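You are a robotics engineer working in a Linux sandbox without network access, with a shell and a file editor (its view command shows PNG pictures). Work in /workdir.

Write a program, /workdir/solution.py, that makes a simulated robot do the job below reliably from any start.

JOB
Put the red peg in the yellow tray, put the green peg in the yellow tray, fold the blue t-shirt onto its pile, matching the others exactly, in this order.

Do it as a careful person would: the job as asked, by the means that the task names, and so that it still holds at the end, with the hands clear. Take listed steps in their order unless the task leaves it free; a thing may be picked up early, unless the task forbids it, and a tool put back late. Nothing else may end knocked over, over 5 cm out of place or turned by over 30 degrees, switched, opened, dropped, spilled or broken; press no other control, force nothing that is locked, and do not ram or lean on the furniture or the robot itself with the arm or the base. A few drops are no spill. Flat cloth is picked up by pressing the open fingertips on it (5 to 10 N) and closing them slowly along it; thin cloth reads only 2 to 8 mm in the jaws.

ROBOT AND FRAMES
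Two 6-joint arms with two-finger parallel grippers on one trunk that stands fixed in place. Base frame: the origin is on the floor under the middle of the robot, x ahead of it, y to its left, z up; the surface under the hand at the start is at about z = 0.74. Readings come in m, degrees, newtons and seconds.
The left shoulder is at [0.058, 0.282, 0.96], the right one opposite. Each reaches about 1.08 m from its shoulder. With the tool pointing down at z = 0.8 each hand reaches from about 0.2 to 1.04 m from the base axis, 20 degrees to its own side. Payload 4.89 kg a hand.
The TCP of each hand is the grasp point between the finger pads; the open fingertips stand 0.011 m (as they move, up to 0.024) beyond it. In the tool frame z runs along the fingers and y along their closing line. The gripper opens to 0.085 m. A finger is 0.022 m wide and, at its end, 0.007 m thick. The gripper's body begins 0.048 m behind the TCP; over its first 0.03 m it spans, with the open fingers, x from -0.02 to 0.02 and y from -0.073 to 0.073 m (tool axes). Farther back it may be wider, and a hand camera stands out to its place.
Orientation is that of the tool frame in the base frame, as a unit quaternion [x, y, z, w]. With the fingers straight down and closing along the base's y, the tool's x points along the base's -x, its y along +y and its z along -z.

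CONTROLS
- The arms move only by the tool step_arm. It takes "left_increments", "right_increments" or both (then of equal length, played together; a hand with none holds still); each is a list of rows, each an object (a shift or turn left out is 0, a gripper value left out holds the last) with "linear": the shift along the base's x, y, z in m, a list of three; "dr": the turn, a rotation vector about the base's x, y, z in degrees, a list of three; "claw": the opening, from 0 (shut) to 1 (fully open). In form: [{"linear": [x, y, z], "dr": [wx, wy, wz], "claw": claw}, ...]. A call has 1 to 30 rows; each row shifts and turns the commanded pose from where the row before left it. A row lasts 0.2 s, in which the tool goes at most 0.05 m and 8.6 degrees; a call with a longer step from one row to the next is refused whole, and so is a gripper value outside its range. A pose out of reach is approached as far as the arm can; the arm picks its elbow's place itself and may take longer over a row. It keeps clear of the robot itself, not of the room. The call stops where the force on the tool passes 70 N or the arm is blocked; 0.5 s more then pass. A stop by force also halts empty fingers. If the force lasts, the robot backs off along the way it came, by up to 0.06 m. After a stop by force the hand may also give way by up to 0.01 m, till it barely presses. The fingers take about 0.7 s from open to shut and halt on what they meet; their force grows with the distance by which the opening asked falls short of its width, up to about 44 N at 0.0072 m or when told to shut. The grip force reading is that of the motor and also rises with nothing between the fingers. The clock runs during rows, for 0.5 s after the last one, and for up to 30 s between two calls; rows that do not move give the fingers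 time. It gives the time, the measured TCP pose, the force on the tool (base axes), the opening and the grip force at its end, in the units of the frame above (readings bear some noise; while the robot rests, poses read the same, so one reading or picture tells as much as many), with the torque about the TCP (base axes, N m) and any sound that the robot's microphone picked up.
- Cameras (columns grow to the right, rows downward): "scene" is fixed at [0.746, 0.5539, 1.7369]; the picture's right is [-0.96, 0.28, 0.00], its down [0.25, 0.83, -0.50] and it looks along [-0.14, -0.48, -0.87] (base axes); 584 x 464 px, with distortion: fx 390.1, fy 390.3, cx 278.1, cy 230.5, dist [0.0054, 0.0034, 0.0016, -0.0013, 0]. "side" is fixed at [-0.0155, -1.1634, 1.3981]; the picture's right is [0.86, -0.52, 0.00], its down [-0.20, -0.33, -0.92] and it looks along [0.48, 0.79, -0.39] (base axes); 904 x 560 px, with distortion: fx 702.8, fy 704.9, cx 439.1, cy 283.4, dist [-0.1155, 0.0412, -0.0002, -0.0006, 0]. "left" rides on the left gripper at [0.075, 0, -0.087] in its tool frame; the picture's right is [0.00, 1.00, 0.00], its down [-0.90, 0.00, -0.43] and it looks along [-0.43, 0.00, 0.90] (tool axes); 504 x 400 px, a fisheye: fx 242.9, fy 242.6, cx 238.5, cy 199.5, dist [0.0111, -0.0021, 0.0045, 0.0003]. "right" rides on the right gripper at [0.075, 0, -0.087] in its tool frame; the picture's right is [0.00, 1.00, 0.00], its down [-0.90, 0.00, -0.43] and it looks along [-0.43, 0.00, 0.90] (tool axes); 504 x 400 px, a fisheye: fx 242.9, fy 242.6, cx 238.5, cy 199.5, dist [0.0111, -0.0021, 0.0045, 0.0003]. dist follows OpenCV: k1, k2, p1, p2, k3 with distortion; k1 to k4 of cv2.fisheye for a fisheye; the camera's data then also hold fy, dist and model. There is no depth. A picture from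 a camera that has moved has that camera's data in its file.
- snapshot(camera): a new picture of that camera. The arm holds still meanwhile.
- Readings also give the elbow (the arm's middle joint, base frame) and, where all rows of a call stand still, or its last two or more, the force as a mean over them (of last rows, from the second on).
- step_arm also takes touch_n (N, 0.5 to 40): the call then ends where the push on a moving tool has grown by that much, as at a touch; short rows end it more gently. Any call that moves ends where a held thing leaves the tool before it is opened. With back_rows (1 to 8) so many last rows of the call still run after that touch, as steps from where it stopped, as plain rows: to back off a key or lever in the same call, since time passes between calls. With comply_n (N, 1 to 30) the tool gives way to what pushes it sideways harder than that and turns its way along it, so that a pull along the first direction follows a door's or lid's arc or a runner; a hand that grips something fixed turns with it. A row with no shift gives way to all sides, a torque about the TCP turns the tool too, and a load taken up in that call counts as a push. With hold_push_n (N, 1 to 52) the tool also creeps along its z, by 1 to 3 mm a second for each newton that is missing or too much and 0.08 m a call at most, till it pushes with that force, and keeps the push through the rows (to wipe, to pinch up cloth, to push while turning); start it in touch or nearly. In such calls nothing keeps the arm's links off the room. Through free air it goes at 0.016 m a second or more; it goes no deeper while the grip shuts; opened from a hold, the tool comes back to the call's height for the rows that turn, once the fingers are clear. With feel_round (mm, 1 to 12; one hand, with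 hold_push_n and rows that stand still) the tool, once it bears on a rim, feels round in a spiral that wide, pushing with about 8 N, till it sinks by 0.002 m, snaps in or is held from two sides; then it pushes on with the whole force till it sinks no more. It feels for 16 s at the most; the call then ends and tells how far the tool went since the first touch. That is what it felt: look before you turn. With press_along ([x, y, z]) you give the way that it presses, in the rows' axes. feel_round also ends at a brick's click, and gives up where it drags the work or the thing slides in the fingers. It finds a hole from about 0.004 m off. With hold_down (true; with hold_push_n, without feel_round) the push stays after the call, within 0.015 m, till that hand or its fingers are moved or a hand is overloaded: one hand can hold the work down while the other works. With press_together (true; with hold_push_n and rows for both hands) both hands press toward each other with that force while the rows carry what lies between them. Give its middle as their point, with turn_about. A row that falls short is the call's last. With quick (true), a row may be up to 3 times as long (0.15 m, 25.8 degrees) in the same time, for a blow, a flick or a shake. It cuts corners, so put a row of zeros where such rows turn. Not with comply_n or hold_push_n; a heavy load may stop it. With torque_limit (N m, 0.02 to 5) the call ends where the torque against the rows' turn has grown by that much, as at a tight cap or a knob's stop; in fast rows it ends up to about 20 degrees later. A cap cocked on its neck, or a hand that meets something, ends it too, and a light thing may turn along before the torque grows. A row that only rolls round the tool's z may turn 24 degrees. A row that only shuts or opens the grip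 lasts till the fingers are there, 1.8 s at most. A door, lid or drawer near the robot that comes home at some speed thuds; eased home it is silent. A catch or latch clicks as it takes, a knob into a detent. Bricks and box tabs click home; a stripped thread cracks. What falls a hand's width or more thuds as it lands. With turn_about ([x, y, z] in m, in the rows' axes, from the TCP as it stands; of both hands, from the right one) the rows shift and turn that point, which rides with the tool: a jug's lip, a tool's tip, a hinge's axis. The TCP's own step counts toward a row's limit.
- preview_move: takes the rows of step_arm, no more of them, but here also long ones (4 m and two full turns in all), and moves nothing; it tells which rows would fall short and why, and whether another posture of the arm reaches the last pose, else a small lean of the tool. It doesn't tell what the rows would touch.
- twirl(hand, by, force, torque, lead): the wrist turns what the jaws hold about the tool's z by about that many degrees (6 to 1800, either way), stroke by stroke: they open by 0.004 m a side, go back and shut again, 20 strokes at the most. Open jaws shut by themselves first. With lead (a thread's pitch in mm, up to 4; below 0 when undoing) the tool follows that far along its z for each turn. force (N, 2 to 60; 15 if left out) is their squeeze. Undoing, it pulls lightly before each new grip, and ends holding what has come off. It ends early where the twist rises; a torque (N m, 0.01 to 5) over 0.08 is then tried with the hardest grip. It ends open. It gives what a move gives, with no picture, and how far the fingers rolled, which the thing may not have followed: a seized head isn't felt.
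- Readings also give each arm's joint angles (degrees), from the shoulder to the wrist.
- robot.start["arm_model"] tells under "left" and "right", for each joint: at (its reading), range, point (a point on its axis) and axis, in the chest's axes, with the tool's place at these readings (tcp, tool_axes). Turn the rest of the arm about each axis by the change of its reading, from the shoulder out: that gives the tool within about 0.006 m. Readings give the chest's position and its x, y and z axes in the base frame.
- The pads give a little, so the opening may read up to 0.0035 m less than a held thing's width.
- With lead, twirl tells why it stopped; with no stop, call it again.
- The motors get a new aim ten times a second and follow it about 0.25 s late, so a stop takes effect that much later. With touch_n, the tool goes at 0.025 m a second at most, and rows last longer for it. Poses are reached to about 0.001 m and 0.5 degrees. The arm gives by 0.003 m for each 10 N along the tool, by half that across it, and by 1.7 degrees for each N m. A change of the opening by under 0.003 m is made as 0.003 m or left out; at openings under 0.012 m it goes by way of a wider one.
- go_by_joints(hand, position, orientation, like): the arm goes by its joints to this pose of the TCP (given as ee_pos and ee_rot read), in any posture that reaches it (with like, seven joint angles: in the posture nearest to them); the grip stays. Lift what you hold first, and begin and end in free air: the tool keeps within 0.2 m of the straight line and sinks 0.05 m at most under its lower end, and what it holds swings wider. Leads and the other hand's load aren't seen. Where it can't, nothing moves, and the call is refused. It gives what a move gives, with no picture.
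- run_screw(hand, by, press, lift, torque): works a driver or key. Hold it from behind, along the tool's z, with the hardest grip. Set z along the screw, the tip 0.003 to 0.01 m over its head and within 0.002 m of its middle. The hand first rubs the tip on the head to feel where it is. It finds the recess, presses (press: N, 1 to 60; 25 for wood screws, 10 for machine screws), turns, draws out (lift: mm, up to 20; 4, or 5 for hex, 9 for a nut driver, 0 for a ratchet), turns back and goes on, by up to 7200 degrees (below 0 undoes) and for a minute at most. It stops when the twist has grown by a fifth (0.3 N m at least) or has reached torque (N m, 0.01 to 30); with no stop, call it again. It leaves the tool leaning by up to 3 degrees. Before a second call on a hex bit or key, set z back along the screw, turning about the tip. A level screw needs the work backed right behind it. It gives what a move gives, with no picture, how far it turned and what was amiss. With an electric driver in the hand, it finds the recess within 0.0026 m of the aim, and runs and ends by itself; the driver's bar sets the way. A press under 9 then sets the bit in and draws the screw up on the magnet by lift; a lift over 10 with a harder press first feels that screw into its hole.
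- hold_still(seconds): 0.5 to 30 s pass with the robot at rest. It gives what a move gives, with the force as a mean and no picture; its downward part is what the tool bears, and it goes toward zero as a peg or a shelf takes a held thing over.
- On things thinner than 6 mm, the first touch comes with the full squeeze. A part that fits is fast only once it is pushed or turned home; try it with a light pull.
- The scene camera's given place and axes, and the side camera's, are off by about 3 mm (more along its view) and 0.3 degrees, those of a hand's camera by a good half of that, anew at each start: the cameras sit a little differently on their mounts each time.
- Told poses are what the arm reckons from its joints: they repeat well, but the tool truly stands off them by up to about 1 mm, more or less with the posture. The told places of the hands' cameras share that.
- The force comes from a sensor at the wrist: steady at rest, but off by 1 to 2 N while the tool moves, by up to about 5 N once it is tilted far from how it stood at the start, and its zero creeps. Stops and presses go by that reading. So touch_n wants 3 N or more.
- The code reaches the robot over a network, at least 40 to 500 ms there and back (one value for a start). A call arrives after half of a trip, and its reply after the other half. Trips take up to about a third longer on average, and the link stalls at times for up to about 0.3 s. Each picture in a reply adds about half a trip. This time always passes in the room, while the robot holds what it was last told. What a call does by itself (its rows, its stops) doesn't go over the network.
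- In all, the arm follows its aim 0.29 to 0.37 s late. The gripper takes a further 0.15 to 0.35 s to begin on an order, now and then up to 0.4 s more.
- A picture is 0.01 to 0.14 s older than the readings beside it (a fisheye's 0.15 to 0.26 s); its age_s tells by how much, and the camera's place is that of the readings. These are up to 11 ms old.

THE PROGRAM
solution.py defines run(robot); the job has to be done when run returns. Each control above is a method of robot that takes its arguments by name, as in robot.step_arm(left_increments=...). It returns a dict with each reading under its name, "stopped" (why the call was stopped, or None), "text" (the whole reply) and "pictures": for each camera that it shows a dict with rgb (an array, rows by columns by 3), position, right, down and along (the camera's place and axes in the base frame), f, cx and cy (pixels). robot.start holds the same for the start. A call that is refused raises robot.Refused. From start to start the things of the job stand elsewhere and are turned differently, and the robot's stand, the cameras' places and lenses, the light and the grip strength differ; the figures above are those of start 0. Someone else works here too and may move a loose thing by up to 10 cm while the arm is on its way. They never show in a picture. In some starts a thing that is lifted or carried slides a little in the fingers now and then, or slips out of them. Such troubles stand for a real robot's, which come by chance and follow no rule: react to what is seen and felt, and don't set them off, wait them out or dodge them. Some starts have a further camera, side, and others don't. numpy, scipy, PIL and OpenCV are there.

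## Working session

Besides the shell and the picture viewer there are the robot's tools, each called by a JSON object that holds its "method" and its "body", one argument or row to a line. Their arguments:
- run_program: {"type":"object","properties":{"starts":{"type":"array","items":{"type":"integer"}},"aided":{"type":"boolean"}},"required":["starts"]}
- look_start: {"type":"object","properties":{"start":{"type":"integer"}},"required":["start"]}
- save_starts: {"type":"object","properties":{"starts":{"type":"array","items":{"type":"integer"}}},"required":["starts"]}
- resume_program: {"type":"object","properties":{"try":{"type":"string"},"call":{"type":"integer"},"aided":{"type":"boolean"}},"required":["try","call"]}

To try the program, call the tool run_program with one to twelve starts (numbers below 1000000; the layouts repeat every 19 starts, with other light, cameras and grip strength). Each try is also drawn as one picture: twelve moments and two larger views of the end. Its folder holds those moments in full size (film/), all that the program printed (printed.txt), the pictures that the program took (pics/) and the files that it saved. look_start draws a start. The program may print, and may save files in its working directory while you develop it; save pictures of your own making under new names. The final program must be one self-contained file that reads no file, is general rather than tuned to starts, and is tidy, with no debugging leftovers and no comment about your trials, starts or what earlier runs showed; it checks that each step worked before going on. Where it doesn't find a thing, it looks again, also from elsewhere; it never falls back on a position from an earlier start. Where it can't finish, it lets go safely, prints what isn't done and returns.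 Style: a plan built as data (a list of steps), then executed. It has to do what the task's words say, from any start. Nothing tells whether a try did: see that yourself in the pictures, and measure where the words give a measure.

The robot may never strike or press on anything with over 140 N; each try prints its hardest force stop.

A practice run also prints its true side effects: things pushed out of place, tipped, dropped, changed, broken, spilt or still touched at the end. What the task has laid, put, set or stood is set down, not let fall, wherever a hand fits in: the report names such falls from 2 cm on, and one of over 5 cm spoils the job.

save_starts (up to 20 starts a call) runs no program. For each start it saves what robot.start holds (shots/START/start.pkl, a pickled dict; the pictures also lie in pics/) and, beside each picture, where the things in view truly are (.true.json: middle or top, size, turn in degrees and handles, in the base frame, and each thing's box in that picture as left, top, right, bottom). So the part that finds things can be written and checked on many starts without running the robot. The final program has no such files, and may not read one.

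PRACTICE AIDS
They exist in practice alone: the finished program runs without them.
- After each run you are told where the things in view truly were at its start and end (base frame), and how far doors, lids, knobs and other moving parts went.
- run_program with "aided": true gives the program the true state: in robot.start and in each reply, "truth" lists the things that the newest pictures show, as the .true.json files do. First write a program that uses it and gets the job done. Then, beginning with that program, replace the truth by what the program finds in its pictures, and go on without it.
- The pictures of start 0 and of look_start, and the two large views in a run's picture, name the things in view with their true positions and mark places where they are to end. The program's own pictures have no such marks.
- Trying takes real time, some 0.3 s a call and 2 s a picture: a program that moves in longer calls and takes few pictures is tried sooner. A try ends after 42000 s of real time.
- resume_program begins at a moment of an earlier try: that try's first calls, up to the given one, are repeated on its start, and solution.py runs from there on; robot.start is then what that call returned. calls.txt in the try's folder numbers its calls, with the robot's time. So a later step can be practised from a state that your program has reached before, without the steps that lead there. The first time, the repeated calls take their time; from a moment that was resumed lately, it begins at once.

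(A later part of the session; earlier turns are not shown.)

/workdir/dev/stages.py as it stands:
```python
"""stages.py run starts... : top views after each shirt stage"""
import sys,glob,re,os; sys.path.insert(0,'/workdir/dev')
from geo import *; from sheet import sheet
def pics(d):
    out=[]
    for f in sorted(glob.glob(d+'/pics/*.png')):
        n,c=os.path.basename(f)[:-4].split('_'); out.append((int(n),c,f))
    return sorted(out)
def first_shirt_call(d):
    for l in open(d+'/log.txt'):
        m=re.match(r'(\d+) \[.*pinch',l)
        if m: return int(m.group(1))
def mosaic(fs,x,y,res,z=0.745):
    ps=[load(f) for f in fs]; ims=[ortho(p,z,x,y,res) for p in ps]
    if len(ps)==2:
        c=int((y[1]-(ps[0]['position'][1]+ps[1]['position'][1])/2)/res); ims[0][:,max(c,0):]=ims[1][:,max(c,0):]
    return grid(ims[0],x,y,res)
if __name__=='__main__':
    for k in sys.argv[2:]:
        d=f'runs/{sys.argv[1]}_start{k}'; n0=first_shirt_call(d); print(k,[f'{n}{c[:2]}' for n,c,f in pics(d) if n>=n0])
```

```bash
cd /workdir; cat dev/p4_shirt.py
```

```text
# ---------------------------------------------------------------- handling cloth

FINGERTIP = 0.0225  # how far the half open fingertips stand beyond the TCP
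PRESS, STIFFNESS = 6.0, 3300.0  # the force of the fingertips on the cloth, and how the arm gives
FIRM = 16.0  # the least squeeze in which cloth does not slide
PINCH = 0.045  # the opening from which a ridge of cloth is raised
NEARLY_SHUT = 0.009
INSET = 0.01 + PINCH / 2  # how far from an edge both fingertips stand on the cloth


def hold(hand, tip, yaw, lean=0.0, toward=0.0, spare=0.022):
    """The aim that puts the fingertips at tip, leaning as asked or as the reach demands."""
    rot = leaned(hand, tip, yaw, lean, toward, spare, FINGERTIP) or tool(yaw, *longest_lean(hand, tip))
    return Aim(tip - FINGERTIP * rot.apply([0, 0, 1]), rot)


def angles_of(rot):
    """The yaw, the lean and the heading of the lean of a tool orientation."""
    fingers = rot.apply([0, 0, 1])
    lean, toward = heading_of((-fingers[2], length(fingers[:2]))), heading_of(fingers)
    return -(tool(0, lean, toward).inv() * rot).as_rotvec(degrees=True)[2], lean, toward


def fingertips(arms, hand):
    return arms.pos[hand] + FINGERTIP * arms.rot[hand].apply([0, 0, 1])


def tip_reach(gap):
    """How far the fingertips stand beyond the TCP at this opening."""
    return TIPS - 0.0575 + np.sqrt(0.0575 ** 2 - (gap / 2 - 0.006) ** 2)


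def pressing(point, yaw, gap, lean, rake, height):
    """The aim with fingertips at a point, leaned along the heading yaw and raked across it."""
    tilt = lean * way(yaw) + rake * way(yaw + 90)
    rot = tool(yaw, length(tilt), heading_of(tilt))
    tip = at(point, TABLE + height + 0.0105 * np.sin(np.radians(abs(lean))))
    return Aim(tip - tip_reach(gap) * rot.apply([0, 0, 1]), rot, claw(gap))


def first_reached(hand, paths):
    for path in paths:
        if all(reaches(hand, aim.pos, aim.rot, 0.015) for aim in path):
            log("   grip", hand, path[0].pos.round(3), np.round(angles_of(path[0].rot)))  # dev
            return path
    raise Unfinished("the shirt lies out of reach")


def pinch(hand, point, yaw):
    """Aims that raise a ridge along the heading yaw, the hand as upright as its reach allows."""
    tilts = sorted(((lean, rake) for lean in range(-24, 25, 4) for rake in range(-8, 9, 4)),
                   key=lambda tilt: abs(tilt[0]) + 4 * abs(tilt[1]))
    return first_reached(hand, ([pressing(point, yaw, gap, *tilt, 0.0) for gap in (PINCH, NEARLY_SHUT)]
                                for tilt in tilts))


def scoop(hand, edge, yaw, opening, thickness):
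    """Aims that keep the inner fingertip pressed on the cloth while the outer one closes in along the table.

    The frame edge lies where the outer fingertip starts and points away from the cloth.
    """
    inward = np.sign(wrap(yaw - edge.heading))

    def aim(gap, lean):
        rake = min(np.arcsin(thickness / (gap + 0.007)), np.radians(18))
        return pressing(edge.point(gap / 2 - opening), yaw, gap, lean, inward * np.degrees(rake),
                        thickness - gap / 2 * np.sin(rake) - 0.002)

    def path(lean):
        aims = [aim(gap, lean) for gap in np.linspace(opening, 0.015, 4)]
        return aims + [aims[-1]._replace(claw=claw(NEARLY_SHUT))]

    return first_reached(hand, map(path, sorted(range(-24, 25, 4), key=abs)))


def squeezing(pos, pause):
    """Aims that halt the fingers at an opening before they shut: cloth met in full swing is held only softly."""
    eased = pos + [0, 0, 0.0012]
    return [Aim(eased, claw=claw(pause)), Aim(pos), Aim(eased), Aim(pos, claw=0.0), Aim(eased), Aim(pos)]


def take_cloth(job, **paths):
    """Press the open fingertips on the cloth and close them along it until they hold it firmly."""
    arms = job.arms

    def over(rise):
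        return {hand: path[0]._replace(pos=path[0].pos + [0, 0, rise]) for hand, path in paths.items()}

    carry(job, over(0.08), over(0.04))
    free = {hand: arms.force(hand)[2] for hand in paths}
    carry(job, over(0.014), over(0.005), over(0.0))
    for hand, path in paths.items():
        sink = np.clip((PRESS + free[hand] - arms.force(hand)[2]) / STIFFNESS, -0.002, 0.003)
        paths[hand] = [aim._replace(pos=aim.pos - [0, 0, sink]) for aim in path]
    arms.move({hand: path + squeezing(path[-1].pos, NEARLY_SHUT) for hand, path in paths.items()}, 0.007)
    for slack in (0.0015, 0.004, 0.0015, 0.004, 0.0025):
        weak = [hand for hand in paths if arms.squeeze(hand) < FIRM]
        if weak:
            arms.move({hand: squeezing(paths[hand][-1].pos, arms.width(hand) + slack) for hand in weak})
    expect(all(0.0015 < arms.width(hand) < 0.025 for hand in paths), "the fingers did not get hold of the shirt")


def pull_taut(job, most):
    """Draw the right hand away from the left until the cloth pulls. Gives the spacing of the fingertips."""
    arms = job.arms

    def span():
        return (fingertips(arms, "right") - fingertips(arms, "left"))[:2]

    away = max(most / length(span()) - 1, 0) * span()
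    arms.go("right", Aim(arms.pos["right"] + at(away, 0)), step=0.004, touch_n=3)
    log("   taut", round(length(span()), 3), "of", round(most, 3))  # dev
    return length(span()) - 0.003


def release(job, *hands, opening=0.04):
    arms = job.arms
    paths = {}
    for hand in hands:
        back = arms.pos[hand] - 0.035 * arms.rot[hand].apply([0, 0, 1])
        inward = 0.02 * way(heading_of(arm_base(hand) - back)) * (length((arm_base(hand) - back)[:2]) > 0.7)
        paths[hand] = [Aim(claw=claw(opening)), Aim(back), Aim(back + at(inward, 0.035))]
    arms.move(paths)


def carry(job, *stations, step=ROW_SHIFT):
    """Take the held cloth through stations, each of which gives an aim for the hands that hold it."""
    arms = job.arms
    arms.move({hand: [station[hand] for station in stations] for hand in stations[0]}, step)
    stop = arms.reading["stopped"] or ""
    arrived = arms.missed < 0.08 if "other arm" in stop else not stop and arms.missed < 0.04
    expect(arrived, "the arms did not get where they had to")


def swing(job, goal, yaws, count=5):
    """Stations on the way to goal, between which the line through both hands turns evenly."""
    start = [fingertips(job.arms, hand) for hand in HANDS]
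    end = [goal[hand].pos + FINGERTIP * goal[hand].rot.apply([0, 0, 1]) for hand in HANDS]
    first, last = (heading_of(right - left) for left, right in (start, end))
    stations = []
    for share in np.arange(1, count) / count:
        left, right = np.add(start, share * np.subtract(end, start))
        spacing = np.interp(share, (0, 1), [length((right - left)[:2]) for left, right in (start, end)])
        half = spacing / 2 * way(first + share * wrap(last - first))
        middle = (left + right)[:2] / 2
        stations.append({hand: hold(hand, at(middle + sign * half, tip[2]), np.interp(share, (0, 1), yaws))
                         for hand, sign, tip in zip(HANDS, (-1, 1), (left, right))})
    return stations + [goal]


def loose_shirt(job, top):
    x, y = top.xy[..., 0], top.xy[..., 1]
    on_table = (x > job.table.near - 0.06) & (x < job.table.far) & (y < job.table.left)
    parts = top.patches(top.cloth & on_table & ~job.pile.holds(top.xy, 0.015), 0.02)
    return Shape(top, parts[0]) if parts else None


def look_at_shirt(job):
    job.shirt = search(job, "the shirt", lambda top: loose_shirt(job, top), first=(0.03, 0.05))
    return job.shirt


# ---------------------------------------------------------------- spreading the shirt

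ALONG = range(60, 121, 4)  # headings of a shirt that lies along the front edge with its collar to the left


def neck_y(job):
    """Where the neckline lies while the shirt is folded along the table's front edge."""
    return float(np.clip(job.pile.origin[1] + 0.9, 0.415, 0.485))


def hang_and_lay(job, yaw, left_y, spacing, drop, end_x, end_lean=0.0, slack=0.0):
    """Hang the shirt from both hands over the back of the table and lay it down toward the robot."""
    def station(x, z, lean):
        return {hand: hold(hand, at((x, y), z), 90, lean, 0) for hand, y in zip(HANDS, (left_y, left_y - spacing))}

    start_x = min(end_x + drop + 0.04, job.table.far - 0.07, 1.02)
    low = TABLE + 0.008 + 0.022 * np.sin(np.radians(end_lean))
    carry(job, *swing(job, station(start_x, TABLE + drop + 0.01, 15), (yaw, 90)))
    if slack:
        spacing = pull_taut(job, spacing + slack)
    carry(job, *[station(start_x, TABLE + drop + 0.01, 15)] * 2, station(start_x - 0.075, TABLE + drop - 0.07, 15),
          station((start_x + end_x) / 2 - 0.03, TABLE + 0.43 * drop, end_lean),
          station(end_x + 0.03, low + 0.02, end_lean), station(end_x, low, end_lean), step=0.04)
    release(job, *HANDS)


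def lay_flat(job, yaw):
    """Hang the shirt by one side, held at the shoulder and at the hem, and lay it along the front edge."""
    hang_and_lay(job, yaw, neck_y(job) - 0.075, 0.54, 0.56, max(job.table.near, 0.37), slack=0.06)


def open_heap(job):
    """Lift the heap by its shoulders, then take one side of the shirt by both ends and lay it flat."""
    arms = job.arms
    neck, fit = job.shirt.collar(TO_CUFF, TO_CUFF)
    log("   heap", neck.origin.round(3), round(neck.heading, 1), round(fit, 2))  # dev
    expect(fit > 0.42, "cannot make out the shoulders of the shirt")
    take_cloth(job, left=pinch("left", neck.point(-0.068, 0.215), neck.heading),
               right=pinch("right", neck.point(-0.035, -0.143), neck.heading))

    lane = Frame((max(job.table.near + 0.06, 0.36), max(0.12, job.pile.origin[1] + 0.63)), 6)
    run = max(min(job.table.near + 0.53, 0.96) - lane.origin[0], 0.46)

    def shoulders(along, z):
        tips = at(lane.point(along), z - 0.03), at(lane.point(along + 0.01, PINCH - 0.35), z)
        return {hand: hold(hand, tip, lane.heading, 20, lane.heading) for hand, tip in zip(HANDS, tips)}

    raised = {hand: Aim(arms.pos[hand] + at(-0.08 * way(neck.heading), 0.2)) for hand in HANDS}
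    carry(job, raised, *[shoulders(0.0, 1.4)] * 3, shoulders(0.08, 1.395), shoulders(run, 1.0))
    release(job, "right")
    arms.go("right", Aim(at(lane.point(0.12, -0.16), 1.08), tool(), 1.0))
    top = Top([arms.picture("right")], TABLE + 0.003)
    if "DRY" in globals(): top = DRY_TOP(job, [lane.point(0.02, 0.02), lane.point(0.02, -0.45), lane.point(0.4, -0.45), lane.point(0.4, 0.02)])  # dev
    lower_part = loose_shirt(job, top)
    expect(lower_part, "cannot see the hem")
    corner = Frame(lower_part.farthest(lane.heading + 140), lane.heading)
    take_cloth(job, right=pinch("right", corner.point(0.025, -INSET), lane.heading))
    lay_flat(job, lane.heading)


def turn_over(job):
    """Pinch the far shoulder and the far corner of the hem and turn the shirt over, so that its folds fall open."""
    shirt = job.shirt
    neck, fit = shirt.collar(TO_FOLD, TO_FOLD, ALONG)
    expect(fit > 0.6, "cannot make out the collar")
    shoulder = neck.point(-0.068, max(shirt.across(neck, -0.068)[0] + INSET, -0.215))
    side = shirt.side(neck, -0.55, -0.34, -1)
    corner = side.point(shirt.ends(side, INSET)[0] + 0.025, INSET)
    log("   turn over", neck.origin.round(3), round(neck.heading, 1), round(fit, 2), shoulder.round(3), corner.round(3))  # dev
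    take_cloth(job, left=pinch("left", shoulder, neck.heading), right=pinch("right", corner, side.heading))
    lay_flat(job, neck.heading)


def spread_shirt(job):
    """Open the shirt out in the way that suits how it lies."""
    shirt = look_at_shirt(job)
    log("   spread", round(shirt.area, 3), np.ptp(shirt.outline[:, 1]).round(3))  # dev
    if np.ptp(shirt.outline[:, 1]) > 0.62:
        turn_over(job)
    else:
        open_heap(job)


# ---------------------------------------------------------------- folding

HALF_WIDTH = 0.14  # of the folded shirt
ROLL = 0.004  # how much more cloth a rounded fold takes than shows from above
RIDGE = 0.012  # how far outside the line on which it is pinched a fold has to be
NEAR_END, FAR_END = -0.177, 0.183  # from the middle of the pile to where the fold and the tips of the collar belong
UPPER_HALF = FAR_END - NEAR_END
HALF_FOLD = 0.025  # how much cloth the half fold takes up in its bend
PRINT = np.array([-0.216, 0.005])  # from the neckline


def print_on(top, mask):
    marks = [top.xy[printed].mean(axis=0) for printed in top.prints() if mask[printed].mean() > 0.9]
    if "DRY" in globals(): return DRY_PRINT()  # dev
    return marks[0] if marks else None


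def check_flat(job):
    """The shirt has to lie open and face up. Finds both ends of the far fold line."""
    shirt = look_at_shirt(job)
    neck, fit = shirt.collar(TO_FOLD, TO_SHOULDER, ALONG)
    side = shirt.side(neck, -0.6, -0.32, -1)
    flap = HALF_BODY - HALF_WIDTH - RIDGE
    hem = shirt.ends(side, flap)[0]
    job.grips = neck.point(-0.038, -HALF_WIDTH - RIDGE), side.point(hem + 0.025, flap)
    log("   flat", neck.origin.round(3), round(neck.heading, 1), round(fit, 2), "side", round(side.heading, 1), neck.local(side.point(hem)).round(3), round(shirt.area, 3), print_on(shirt.top, shirt.mask))  # dev
    expect(print_on(shirt.top, shirt.mask) is not None, "the shirt lies face down")
    expect(fit > 0.6 and length(neck.local(side.point(hem)) + (HEM, HALF_BODY)) < 0.065, "the shirt does not lie flat")


def fold_first_side(job):
    """Pinch the far fold line and turn the shirt over by it, so that this side falls on its back."""
    at_collar, at_hem = job.grips
    yaw = heading_of(at_collar - at_hem)
    take_cloth(job, left=pinch("left", at_collar, yaw), right=pinch("right", at_hem, yaw))
    hang_and_lay(job, yaw, neck_y(job) - 0.038, length(at_collar - at_hem) + 0.033,
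                 HALF_WIDTH + HALF_SPAN + 0.02 - PINCH / 2, max(job.table.near + 0.005, 0.405) + PINCH / 2, 12)


def check_first_fold(job):
    """The fold has to run straight beside the collar. Finds the second fold line, its sleeve and its corner."""
    shirt = look_at_shirt(job)
    neck, fit = shirt.collar(TO_FOLD, TO_SHOULDER, ALONG)
    first = shirt.side(neck, -0.6, -0.08, 1)
    fold = Frame(first.point(0, -2 * HALF_WIDTH), first.heading)
    local = fold.local(shirt.points)
    sleeve = local[local[:, 1] < local[:, 1].min() + 0.04 + PINCH / 2].mean(axis=0)
    side = shirt.side(fold, -0.6, -0.32, -1)
    corner = fold.local(side.point(shirt.ends(side, 0.035)[0] + 0.025, 0.002 + PINCH / 2))
    job.frame, job.grips = fold, (sleeve, corner)
    log("   one side", neck.origin.round(3), round(neck.heading, 1), round(fit, 2), "fold", round(first.heading, 1), first.local(neck.origin).round(3), "sleeve", sleeve.round(3), "corner", corner.round(3), round(shirt.area, 3))  # dev
    expect(fit > 0.65 and abs(first.local(neck.origin)[1] + HALF_WIDTH) < 0.018, "the first fold is out of place")
    expect(length(sleeve - (-0.163, -0.179)) < 0.05 and length(corner - (-0.63, -0.072)) < 0.05,
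           "the second side does not lie open")


def fold_second_side(job):
    """Take the far sleeve and the far corner of the hem and lay them over the back."""
    fold, grips = job.frame, dict(zip(HANDS, job.grips))
    take_cloth(job, **{hand: pinch(hand, fold.point(*grip), fold.heading) for hand, grip in grips.items()})

    def station(share, height):
        aims = {}
        for hand, (along, left) in grips.items():
            flap = -left - PINCH / 2
            tip = at(fold.point(along, left + share * (flap - 2 * ROLL - left)), TABLE + 0.02 + height * flap)
            aims[hand] = hold(hand, tip, fold.heading, share * 15, fold.heading - 90)
        return aims

    carry(job, station(0.2, 0.38), station(0.42, 0.8), station(0.6, 0.8), station(0.86, 0.27), station(1.0, 0.0),
          step=0.04)
    release(job, *HANDS)


def check_second_fold(job):
    """The shirt has to be an even strip with the collar in its middle. Finds its middle line."""
    shirt = look_at_shirt(job)
    neck, fit = shirt.collar(TO_FOLD, TO_FOLD, ALONG)
    job.frame = strip = shirt.middle_line(neck, -0.6, -0.08)
    edges = np.abs([shirt.across(strip, along) for along in np.linspace(-0.6, -0.05, 12)])
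    log("   strip", neck.origin.round(3), round(neck.heading, 1), round(fit, 2), round(strip.heading, 1), strip.local(neck.origin).round(3), "edges", edges.T.round(3).tolist())  # dev
    expect(fit > 0.65 and abs(strip.local(neck.origin)[1]) < 0.023 and np.abs(edges - 0.135).max() < 0.022,
           "the second fold is out of place")


def fold_in_half(job):
    """Scoop up both shoulder corners and roll them over onto the hem, so low that the sleeves cannot swing out."""
    shirt, strip = job.shirt, job.frame
    slant, opening = 30, 0.05
    hem = np.mean([shirt.ends(strip, left)[0] for left in (-0.11, 0.0, 0.11)])
    crease = NECK_TIP[0] - UPPER_HALF - HALF_FOLD / 2
    signs = dict(zip(HANDS, (-1, 1)))
    paths, starts = {}, []
    for (hand, sign), side in zip(signs.items(), shirt.across(strip, -0.045)):
        corner = Frame(strip.point(shirt.ends(strip, sign * 0.12)[1] - 0.006, side - sign * 0.002),
                       strip.heading + sign * slant)
        paths[hand] = scoop(hand, Frame(corner.point(0.008), corner.heading), corner.heading - 90, opening, 0.004)
        starts.append(strip.local(corner.point(0.01 - opening)))
    log("      starts", np.round(starts, 3).tolist(), "hem", round(hem, 3), "crease", round(crease, 3))  # dev
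    job.hem = Frame(strip.point(hem), strip.heading)
    job.hem_corners = [strip.point(hem, side) for side in shirt.across(strip, hem + 0.03)]
    take_cloth(job, **paths)
    middle, spread = np.mean(starts, axis=0), starts[1] - starts[0]
    flap = middle[0] - crease

    def station(past, height, turn, ahead=0.0, wider=0.0):
        """The hands this far past the crease, their wrists following the cloth that has turned by so much."""
        aims = {}
        for hand, sign in signs.items():
            tip = strip.point(crease - past + sign * spread[0] / 2 * way(turn)[0],
                              middle[1] + sign * (spread[1] + wider) / 2)
            yaw = strip.heading - 90 + sign * heading_of(way(slant) * (1, way(turn)[0]))
            lean = np.degrees(np.arcsin(way(slant)[1] * way(turn)[1]))
            roll = Rotation.from_euler("x", -ahead * (hand == "right"), degrees=True)
            rot = tool(yaw, lean, yaw + 90 - sign * 90) * roll
            aims[hand] = hold(hand, at(tip, TABLE + 0.02 + height), *angles_of(rot))
        return aims

    end = flap + 0.005
    carry(job, station(0.03 - flap, 0.045, 35, 35), station(0.125 - flap, 0.11, 80, 55),
          station(-0.05, 0.13, 100, 40, 0.004), station(0.06, 0.13, 120, 20, 0.008),
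          station(end - 0.12, 0.12, 135, 5, 0.012), station(end - 0.012, 0.05, 165, 0, 0.02),
          station(end, 0.0, 180, 0, 0.02), step=0.09)
    release(job, *HANDS)


def see_bundle(job):
    """The folded shirt and a frame in the middle of its fold that points to its collar."""
    look_at_shirt(job)
    shirt = loose_shirt(job, Top(job.pictures, TABLE + 0.014))
    if "DRY" in globals(): shirt = job.shirt  # dev
    middle = shirt.middle_line(job.hem, 0.04, 0.24)
    fold = np.mean([shirt.ends(middle, left)[1] for left in (-0.09, 0, 0.09)])
    return shirt, Frame(middle.point(fold), middle.heading - 180)


def check_half_fold(job):
    """The folded shirt has to be square and of the pile's size, with its print in the middle."""
    shirt, bundle = see_bundle(job)
    note(lambda: ("   bundle", bundle.origin.round(3), round(bundle.heading, 1), "hem", bundle.local(job.hem.origin).round(3), "lengths", [round(float(shirt.ends(bundle, s)[1]), 3) for s in (0.12, 0.071, 0, -0.071, -0.12)], "widths", [np.round(shirt.across(bundle, u), 3).tolist() for u in (0.03, 0.1, 0.15, 0.2, 0.25)]))  # dev
    mark = print_on(Top(job.pictures, TABLE + 0.025), shirt.top.grown(shirt.mask, 0.02))
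    expect(mark is not None, "the front of the shirt does not show")
    neck = bundle.local(mark) - PRINT
    log("   neck by print", neck.round(3))  # dev
    job.frame, job.halves = bundle, (bundle.local(job.hem.origin)[0], neck[0] + 0.012)
    job.hem_sides = [bundle.local(corner)[1] for corner in job.hem_corners]
    widest = np.abs([shirt.across(bundle, along) for along in np.linspace(0.03, 0.26, 12)]).max()
    expect(widest < 0.19 and abs(neck[1]) < 0.045 and abs(job.halves[1] - UPPER_HALF) < 0.05,
           "the half fold is not square")


# ---------------------------------------------------------------- onto the pile

def slide_bundle(job):
    """Press on both ends of the fold and slide the folded shirt to where the left hand reaches its open end."""
    bundle = job.frame
    for by in np.arange(0, 0.2, 0.02):
        if reaches("left", at(job.hem.point(0.02 + by, -HALF_WIDTH), TABLE + 0.03), tool(0, 8, bundle.heading)):
            break
    log("   slide", by)  # dev
    if not by:
        return

    def station(back, height):
        return {hand: hold(hand, at(bundle.point(0.05 - back, sign * 0.115), TABLE + height), bundle.heading + 90,
                           8, bundle.heading - sign * 90)._replace(claw=claw(0.04))
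                for hand, sign in zip(HANDS, (1, -1))}

    carry(job, station(0, 0.1), station(0, 0.05))
    carry(job, station(0, 0.0215), station(0, 0.0125), station(0, 0.0085))
    carry(job, station(by + 0.02, 0.0085), station(by + 0.02, 0.07), step=0.025)
    shift = (by + 0.015) * way(job.hem.heading)
    job.hem = Frame(job.hem.origin + shift, job.hem.heading)
    job.hem_corners = job.hem_corners + shift


def push_pile(job, by):
    """Slide the pile this far to the left with the open fingertips of the right hand."""
    pile, sign = job.pile, np.sign(by)
    rot = tool(pile.heading - sign * 90, 35, pile.heading + sign * 90)
    side = pile.point(0, -sign * (pile.size[1] / 2 + 0.009))

    def aim(ahead, height, opening=None):
        return Aim(at(side + [0, ahead], TABLE + 0.0105 + height) - 0.011 * rot.apply([0, 0, 1]), rot, opening)

    job.arms.go("right", aim(-sign * 0.04, 0.16, 1.0), aim(-sign * 0.03, 0.02))
    job.arms.go("right", aim(-sign * 0.025, 0), aim(by, 0), aim(by - sign * 0.03, 0.003), step=0.02)
    job.arms.go("right", aim(by - sign * 0.06, 0.14))
    job.pile = Box(pile.origin + [0, by], pile.heading, pile.size)


def bring_pile_near(job):
    """Slide the pile to the left if the left hand does not reach where it has to lay the shirt."""
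    for by in np.arange(0, 0.3, 0.02):
        shoulder = at(job.pile.point(0.105, 0.095) + [0, by], PILE_TOP + 0.02)
        rot = leaned("left", shoulder, 0, spare=0.01, beyond=FINGERTIP)
        if rot and angles_of(rot)[1] < 55:
            break
    log("   push", by)  # dev
    if by:
        push_pile(job, by + 0.015)


def rise_over_pile(job):
    """Take the left hand out of the way and hold the right one over the pile."""
    job.arms.move({"left": [Aim(at((0.55, 0.2), 1.15), tool(), 1.0)],
                   "right": [hover("right", job.pile.point(0.05), 1.14, job.pile.heading, 1.0)]})


def put_pile_back(job):
    by = (job.pile_home - job.pile.origin)[1]
    if abs(by) > 0.012:
        rise_over_pile(job)
        push_pile(job, by)


def see_pile(job):
    """Find the pile again by its outline or, where the shirt touches it, by its print."""
    pile = job.pile
    top = Top.around(job.pictures, PILE_TOP - 0.012, pile.origin, 0.26, 0.002)
    found = find_pile(top)
    if not found or found.size[1] > pile.size[1] + 0.02:
        top = Top.around(job.pictures, PILE_TOP - 0.003, pile.origin, 0.26, 0.002)
        mark = print_on(top, pile.holds(top.xy, 0.06))
        expect(mark is not None, "cannot see the pile")
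        found = Box(mark - (PRINT + (0.158, -0.004)) @ pile.axes, pile.heading, pile.size)
        log("   by print", found)  # dev
        if length(found.origin - pile.origin) < 0.012:
            found = pile
    log("   pile", job.pile, "->", found)  # dev
    job.pile = found
    return found


def lay_on_pile(job):
    """Scoop up all layers at both shoulders, lift the folded shirt and lay it on the pile, fold first."""
    shirt, bundle = see_bundle(job)
    pile = see_pile(job)
    lower, upper = job.halves
    drop = min(lower - 0.018, 0.268)
    signs = dict(zip(HANDS, (1, -1)))
    paths, grips = {}, []
    for (hand, sign), side, hem_side in zip(signs.items(), shirt.across(bundle, drop)[::-1], job.hem_sides):
        opening = np.clip(0.048 + sign * (side - hem_side), 0.055, 0.075)
        edge = Frame(bundle.point(drop, side + sign * 0.005), bundle.heading + sign * 90)
        paths[hand] = scoop(hand, edge, bundle.heading, opening, 0.008)
        grips.append(side - sign * (opening - 0.013))
        log("     ", hand, "overhang", round(sign * (side - hem_side), 3), "opening", round(opening, 3))  # dev
    take_cloth(job, **paths)
    middle, spacing = np.mean(grips), grips[0] - grips[1]

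    def station(frame, floor, along, height, forward=0.0, inward=15.0):
        aims = {}
        for hand, sign in signs.items():
            tilt = np.array([forward, -sign * inward]) @ frame.axes
            tip = at(frame.point(along, middle + sign * spacing / 2), floor + height)
            aims[hand] = hold(hand, tip, frame.heading, length(tilt), heading_of(tilt), 0.01)
        return aims

    carry(job, station(bundle, TABLE, drop - 0.015, 0.06), station(bundle, TABLE, drop - 0.09, 0.19),
          station(bundle, TABLE, 0.09, drop + 0.11, 0, 5))
    spacing += 0.01
    near = (NEAR_END + FAR_END - np.clip(upper, 0.34, 0.385)) / 2
    end = near + drop
    clear = -16, 2  # a lean that keeps the left wrist away from the right arm
    hanging = station(pile, PILE_TOP, near - 0.01, drop + 0.05, *clear)
    carry(job, *swing(job, hanging, (bundle.heading, pile.heading)))
    carry(job, station(pile, PILE_TOP, near + 0.005, drop - 0.015, *clear),
          station(pile, PILE_TOP, end - 0.12, 0.145, 21), station(pile, PILE_TOP, end - 0.025, 0.06, 35),
          station(pile, PILE_TOP, end, 0.024, 35, 20), step=0.035)
    if V.get("unpinch"):  # dev
        low = station(pile, PILE_TOP, end, 0.011, 35, 20)  # dev
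        job.arms.move({hand: [low[hand], Aim(claw=claw(0.025)), Aim(claw=claw(0.05))] for hand in HANDS})  # dev
    release(job, *HANDS, opening=0.05)


def check_result(job):
    """The shirt has to lie square on its pile, the pile in its place and both pegs in the tray."""
    pile = job.pile
    rise_over_pile(job)
    picture = job.arms.picture("right")
    if "DRY" in globals(): return  # dev
    top = Top.around([picture], PILE_TOP + 0.012, pile.origin, 0.36, 0.0015)
    parts, mark = top.patches(top.cloth, 0.02), print_on(top, top.cloth)
    expect(parts and mark is not None, "the shirt does not lie face up on its pile")
    stack = Box.around(top.xy[parts[0]], pile.heading)
    note(lambda: ("   on pile", pile, *(f(pile.local(top.xy[parts[0]]), axis=0).round(3) for f in (np.min, np.max)), "neck", (pile.local(mark) - PRINT).round(3), stack, "fill", round(parts[0].sum() * top.cell ** 2 / stack.size.prod(), 3)))  # dev
    expect((stack.size < pile.size + 0.04).all() and length(stack.local(mark) - PRINT - (0.165, 0)) < 0.025,
           "the shirt does not match its pile")
    expect(length(stack.origin - job.pile_home) < 0.04, "the pile is not back in its place")
    top = Top.around([picture], TABLE + TRAY_FLOOR + PEG_MIDDLE, job.tray.origin, 0.15)
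    for colour in ("red", "green"):
        peg = find_peg(top, colour, job.table)
        expect(peg and job.tray.holds(peg.origin), f"the {colour} peg is not in the tray")
```

```bash
cd /workdir; cat dev/p5_plan.py dev/p0_dev.py dev/p2b_shape.py; cat dev/e20.py; cat dev/vv.py
```

```text
# ---------------------------------------------------------------- the plan

Step = namedtuple("Step", "name action fallback", defaults=(None,))  # fallback: where to go on after a failure

PLAN = [
    Step("survey the table", survey),
    Step("put the red peg in the tray", lambda job: put_peg_in_tray(job, "red")),
    Step("put the green peg in the tray", lambda job: put_peg_in_tray(job, "green")),
    Step("spread the shirt", spread_shirt, "spread the shirt"),
    Step("check that it lies flat", check_flat, "spread the shirt"),
    Step("fold the first side", fold_first_side, "check that it lies flat"),
    Step("check the first fold", check_first_fold, "spread the shirt"),
    Step("fold the second side", fold_second_side, "check the first fold"),
    Step("check the second fold", check_second_fold, "spread the shirt"),
    Step("fold the shirt in half", fold_in_half, "check the second fold"),
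    Step("check the half fold", check_half_fold),
    Step("slide the shirt within reach", slide_bundle, "check the half fold"),
    Step("slide the pile within reach", bring_pile_near, "check the half fold"),
    Step("lay the shirt on the pile", lay_on_pile, "check the half fold"),
    Step("slide the pile back", put_pile_back),
    Step("check the result", check_result),
]
MOST_SETBACKS = 4


def let_go_safely(job):
    """Lay down whatever the hands hold, drawing it over the table clear of the front edge, then open and raise them."""
    arms = job.arms
    arms.take_readings()
    holding = [hand for hand in HANDS if arms.width(hand) < 0.03]
    if not holding or job.table is None:
        return
    x, _, z = np.mean([fingertips(arms, hand) for hand in holding], axis=0)
    descent = max(z - PILE_TOP - 0.03, 0)
    inward = max(job.table.near + 0.08 - x, 0)
    draw = np.clip(job.table.near + (0.15 if x > job.table.near + 0.3 else 0.33) - x - inward,
                   -0.8 * descent, 0.8 * descent)
    arms.move({hand: [hold(hand, fingertips(arms, hand) + shift, *angles_of(arms.rot[hand]))
                      for shift in ([inward, 0, 0], [inward + draw, 0, -descent])] for hand in holding}, 0.04)
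    release(job, *holding)


def run(robot):
    job = Job(robot)
    names = [step.name for step in PLAN]
    index = setbacks = 0
    index = BEGIN(job)  # dev
    while index < len(PLAN):
        step = PLAN[index]
        try:
            DEV["stage"] = {"<lambda>": "pegs"}.get(step.action.__name__, step.action.__name__); log("STAGE", DEV["stage"])  # dev
            if V.get("stop") == DEV["stage"] and not V.get("inject"): return  # dev
            step.action(job)
            index += 1
        except (Unfinished, robot.Refused) as trouble:
            print(f"Could not {step.name}: {trouble}.")
            log("   SETBACK", step.name, trouble)  # dev
            let_go_safely(job)
            setbacks += 1
            if step.fallback is None or setbacks > MOST_SETBACKS:
                print("Not done: " + "; ".join(names[index:]) + ".")
                return
            index = names.index(step.fallback)
    print("Both pegs are in the tray and the shirt is folded on its pile.")
import time, sys
DEV = {'truth': [], 'n': 0}
def log(*a):
    with open('log.txt', 'a') as f: print(*a, file=f)
def log_truth(r):
    if r.get('truth'): DEV['truth'] = r['truth']
    for th in r.get('truth') or []:
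        if th.get('name') == 'blue t-shirt' and DEV.get('T') != th:
            DEV['T'] = th; log('     T', th['own_corners'], th['neck'], th['lies_open'], th['top_z'], th['corners'], {k: v for k, v in th.items() if k not in ('name', 'centre', 'corners', 'top_z', 'own_corners', 'lies_open', 'neck', 'box')} or '')
def log_call(l, wall, n):
    DEV['n'] += 1; f = sys._getframe(2); names = []
    while f and f.f_code.co_name != 'run' and len(names) < 3:
        if f.f_code.co_name not in ('go', 'move'): names.append(f.f_code.co_name)
        f = f.f_back
    DEV['last'] = '<'.join(names)
    log(f"{DEV['n']} [{DEV['last']}] t={l['t']:.1f} rows={n} wall={time.time()-wall:.0f} stop={l['stopped']}", *[f"| {h[0]} {np.round(l[h + '_ee_pos'], 3).tolist()} F {l[h + '_ft_force']} w {l[h + '_grip_width']} ff {l[h + '_finger_force']}" for h in ('left', 'right')])
    log_truth(l)
def log_snap(r, c):
    DEV['n'] += 1; log(DEV['n'], 'snap', c); log_truth(r)
def peek(job, *cams):
    for c in cams or ('scene', 'side'):
        if c in job.arms.robot.start['pictures']: job.arms.picture(c)
def note(f):
    try: log(*f())
    except Exception as e: log('   note failed', repr(e))
V = {}
def INJECT(flaw):
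    if flaw in V.get('inject', []): V['inject'].remove(flaw); log('   INJECTED', flaw); return True
STARTS = {0.5833: 0, 0.5542: 1, 0.6604: 2, 0.6826: 3, 0.614: 4, 0.5296: 5, 0.5288: 6, 0.4187: 7, 0.6126: 8, 0.6709: 9, 0.5623: 10, 0.5207: 11, 0.6293: 12, 0.6236: 13, 0.6528: 14, 0.6049: 15, 0.6354: 16, 0.6657: 17, 0.5907: 18}
VARIANTS = {}
def BEGIN(job):
    import copy
    V.clear(); V.update(V0); V.update(copy.deepcopy(VARIANTS.get(STARTS.get(job.arms.robot.start['left_ee_pos'][0]), {}))); log('V', V)
    if 'DRY' in globals(): DRY_SURVEY(job); return 3
    return 0
V0 = dict(V)
# ---------------------------------------------------------------- the shape of a t-shirt

# Half the upper outline of the spread shirt, from the middle of the neckline to the lower end of
# the cuff, as (toward the collar, sideways).
UPPER_OUTLINE = np.array([(0.0, 0.0), (0.003, 0.03), (0.011, 0.055), (0.021, 0.071), (0.003, 0.096),
                          (-0.034, 0.207), (-0.137, 0.374), (-0.268, 0.3)])
NECK_TIP = UPPER_OUTLINE[3]
TO_FOLD, TO_SHOULDER, TO_CUFF = 0.135, 0.22, 0.57  # lengths along that outline
HEM, HALF_BODY, HALF_SPAN = 0.654, 0.235, 0.374


def upper_outline(left, right):
    """Points of the outline this far to both sides of the neckline, and points just inside them."""
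    corners = np.vstack([UPPER_OUTLINE[:0:-1] * [1, -1], UPPER_OUTLINE])
    run = np.append(0, np.cumsum(np.linalg.norm(np.diff(corners, axis=0), axis=1)))
    stations = run[-1] / 2 + np.arange(-right, left, 0.007)
    points = np.column_stack([np.interp(stations, run, column) for column in corners.T])
    inward = np.gradient(points, axis=0)[:, ::-1] * [-1, 1]
    return points, points + 0.015 * inward / np.linalg.norm(inward, axis=1, keepdims=True)


class Shape:
    """The part of a top view that the loose shirt covers."""

    def __init__(self, top, mask):
        self.top, self.mask = top, mask
        self.points, self.outline = top.xy[mask], top.outline(mask)
        self.area = mask.sum() * top.cell ** 2
        self.depth = top.distance_to(~mask) - top.distance_to(mask)

    def depth_at(self, points):
        index = (np.moveaxis(points, -1, 0).T - self.top.low).T / self.top.cell
        return map_coordinates(self.depth, index, order=1, mode="nearest")

    def collar(self, left, right, headings=range(0, 360, 4)):
        """The frame at the neckline, pointing away from the hem, and the share of the outline that fits."""
        edge, inside = upper_outline(left, right)
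        weights = np.where(np.abs(edge[:, 1]) < 0.11, 2.0, 1.0)

        def misfit(origins, heading, limit):
            axes = Frame((0, 0), heading).axes
            off = np.minimum(np.abs(self.depth_at(origins[..., None, :] + edge @ axes)) / limit, 1)
            outside = self.depth_at(origins[..., None, :] + inside @ axes) < 0
            return np.maximum(off ** 2, outside) @ weights / weights.sum()

        guesses = []
        for heading in headings:
            tips = np.array([NECK_TIP, NECK_TIP * [1, -1]]) @ Frame((0, 0), heading).axes
            origins = (self.outline[::3, None] - tips).reshape(-1, 2)
            scores = misfit(origins, heading, 0.014)
            guesses.append((scores.min(), *origins[scores.argmin()], heading))
        steps = np.vstack([np.zeros(3), np.diag([0.005, 0.005, 2])])
        fits = [minimize(lambda pose: misfit(pose[:2], pose[2], 0.009), guess, method="Nelder-Mead",
                         options={"initial_simplex": guess + steps, "xatol": 0.001, "fatol": 0.001})
                for _, *guess in sorted(guesses)[:10]]
        best = min(fits, key=lambda fit: fit.fun)
        return Frame(best.x[:2], wrap(best.x[2])), 1 - best.fun

    def side(self, frame, start, end, sign):
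        """The straight edge to the left (sign 1) or right (-1) of a frame, between two places along it."""
        outline = frame.local(self.outline)
        stations = np.linspace(start, end, 15)
        offsets = [sign * np.max(sign * outline[np.abs(outline[:, 0] - along) < 0.006, 1], initial=-1.0)
                   for along in stations]
        slope, offset = theilslopes(offsets, stations, method="joint")[:2]
        return Frame(frame.point(0, offset), frame.heading + np.degrees(np.arctan(slope)))

    def middle_line(self, frame, start, end):
        sides = [self.side(frame, start, end, sign) for sign in (-1, 1)]
        return Frame(np.mean([side.origin for side in sides], axis=0), np.mean([side.heading for side in sides]))

    def ends(self, frame, left=0.0):
        """From where to where the cloth reaches along a line parallel to the frame's first axis."""
        along = np.arange(-1, 1, 0.001)
        covered = along[self.depth_at(frame.point(0, left) + along[:, None] * frame.axes[0]) > 0]
        expect(covered.size, "the shirt does not lie as expected")
        return covered.min(), covered.max()

    def across(self, frame, along):
        """The right and the left edge of the cloth at a place along the frame's first axis."""
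        return self.ends(Frame(frame.point(along), frame.heading + 90))

    def farthest(self, heading):
        return self.outline[np.argmax(self.outline @ way(heading))]



VARIANTS.update({4: dict(unpinch=1), 14: dict(unpinch=1), 2: dict(unpinch=1)})


def pat_test(job):
    pile, arms = job.pile, job.arms

    def aim(along, left, height, yaw=90):
        return Aim(at(pile.point(along, left), PILE_TOP + height + tip_reach(OPENING)), tool(pile.heading + yaw), 1.0)

    def look(label):
        rise_over_pile(job)
        picture = arms.picture("right")
        peek(job, "scene")
        for th in DEV["truth"]:
            if th.get("name") == "blue t-shirt": log("PAT", label, th["top_z"], th["centre"], th["corners"])

    def pats(spots):
        for along, left in spots:
            arms.go("right", aim(along, left, 0.06), aim(along, left, 0.03), aim(along, left, 0.008), aim(along, left, 0.008), aim(along, left, 0.06))

    look("before")
    pats([(0.045, 0.11), (0.09, 0.115), (0.045, -0.11), (0.09, -0.115)])
    look("shoulders")
    pats([(-0.03, -0.085), (0.06, -0.06), (0.06, 0.06), (-0.03, 0.085)])
    look("inner")
    for sign in (1, -1):
        arms.go("right", aim(-0.04, sign * 0.08, 0.06, 0), aim(-0.04, sign * 0.08, 0.022, 0))
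        arms.go("right", aim(0.1, sign * 0.09, 0.02, 0), aim(0.15, sign * 0.095, 0.016, 0), aim(0.165, sign * 0.095, 0.06, 0), step=0.03)
    look("strokes")


PLAN.insert(len(PLAN) - 1, Step("pat", pat_test))
import sys; sys.path.insert(0,'/workdir/dev')
from stages import *
def P(r,s,n): return glob.glob(f'/workdir/runs/{r}_start{s}/pics/{n:03d}_*.png')[0]
def M(r,s,a): return mosaic([P(r,s,a),P(r,s,a+1)],(0.25,1.15),(-0.35,0.55),0.002)
def pile(r,s):
    for l in open(f'/workdir/runs/{r}_start{s}/log.txt'):
        if l.startswith('survey'): return [float(v) for v in re.findall(r'Box\(\[(.*?)\]',l)[1].split(',')]
def T(r,s,a,z=0.8,w=0.27):
    x,y=pile(r,s); return ortho(load(P(r,s,a)),z,(x-w,x+w),(y-w,y+w),0.001)
def B(r,s,a): return ortho(load(P(r,s,a)),0.765,(0.33,0.87),(-0.38,0.16),0.001)
def S(r,s,a,c=None,w=170):
    p=load(P(r,s,a))
    if c is None: c=(*pile(r,s),0.82)
    u,v=project(p,np.array(c)); im=cv2.copyMakeBorder(cv2.imread(P(r,s,a)),400,400,400,400,0)
    return im[int(v)+400-w:int(v)+400+w,int(u)+400-w:int(u)+400+w]
def snaps(r,s,stage):
    """(number, camera) of the pictures taken in a stage"""
    on=False; calls=[]; allc=[]
    for l in open(f'/workdir/runs/{r}_start{s}/log.txt'):
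        if l.startswith('STAGE'): on=l.split()[1]==stage
        m=re.match(r'(\d+) snap (\w+)',l)
        if m: allc.append((on,m.group(2)))
    ps=[p for p in pics(f'/workdir/runs/{r}_start{s}') if p[0]>0]
    ps=ps[len(ps)-len(allc):]
    return [(p[0],p[1]) for p,(o,c) in zip(ps,allc) if o]
def grid_of(ims,cols,w=500,out='/tmp/a.png'):
    import os
    if os.path.exists(out): os.remove(out)
    sheet(out,ims,cols,w)
def stage_tops(r,s,stages=('fold_first_side','fold_second_side','fold_in_half'),x=(0.28,1.05),y=(-0.35,0.55)):
    out=[]
    for st in stages:
        sn=snaps(r,s,st)
        out.append(mosaic([P(r,s,sn[0][0]),P(r,s,sn[1][0])],x,y,0.0015) if len(sn)>1 else np.zeros((513,600,3),'u1'))
    return out
def allsn(r,s):
    out=[]; st=None
    for l in open(f'/workdir/runs/{r}_start{s}/log.txt'):
        if l.startswith('STAGE'): st=l.split()[1]
        m=re.match(r'(\d+) snap (\w+)',l)
        if m: out.append((st,m.group(2)))
    ps=[p for p in pics(f'/workdir/runs/{r}_start{s}') if p[0]>0]
    return [(st,p[0],p[1]) for p,(st,c) in zip(ps[len(ps)-len(out):],out)]
def looks(r,s,skip=('pegs','survey')):
    a=allsn(r,s); return [(x[0],x[1]) for x,y in zip(a,a[1:]) if x[2]=='left' and y[2]=='right' and x[0] not in skip]
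def TOP(r,s,n,x=(0.28,1.05),y=(-0.35,0.55)): return mosaic([P(r,s,n),P(r,s,n+1)],x,y,0.0015)
```

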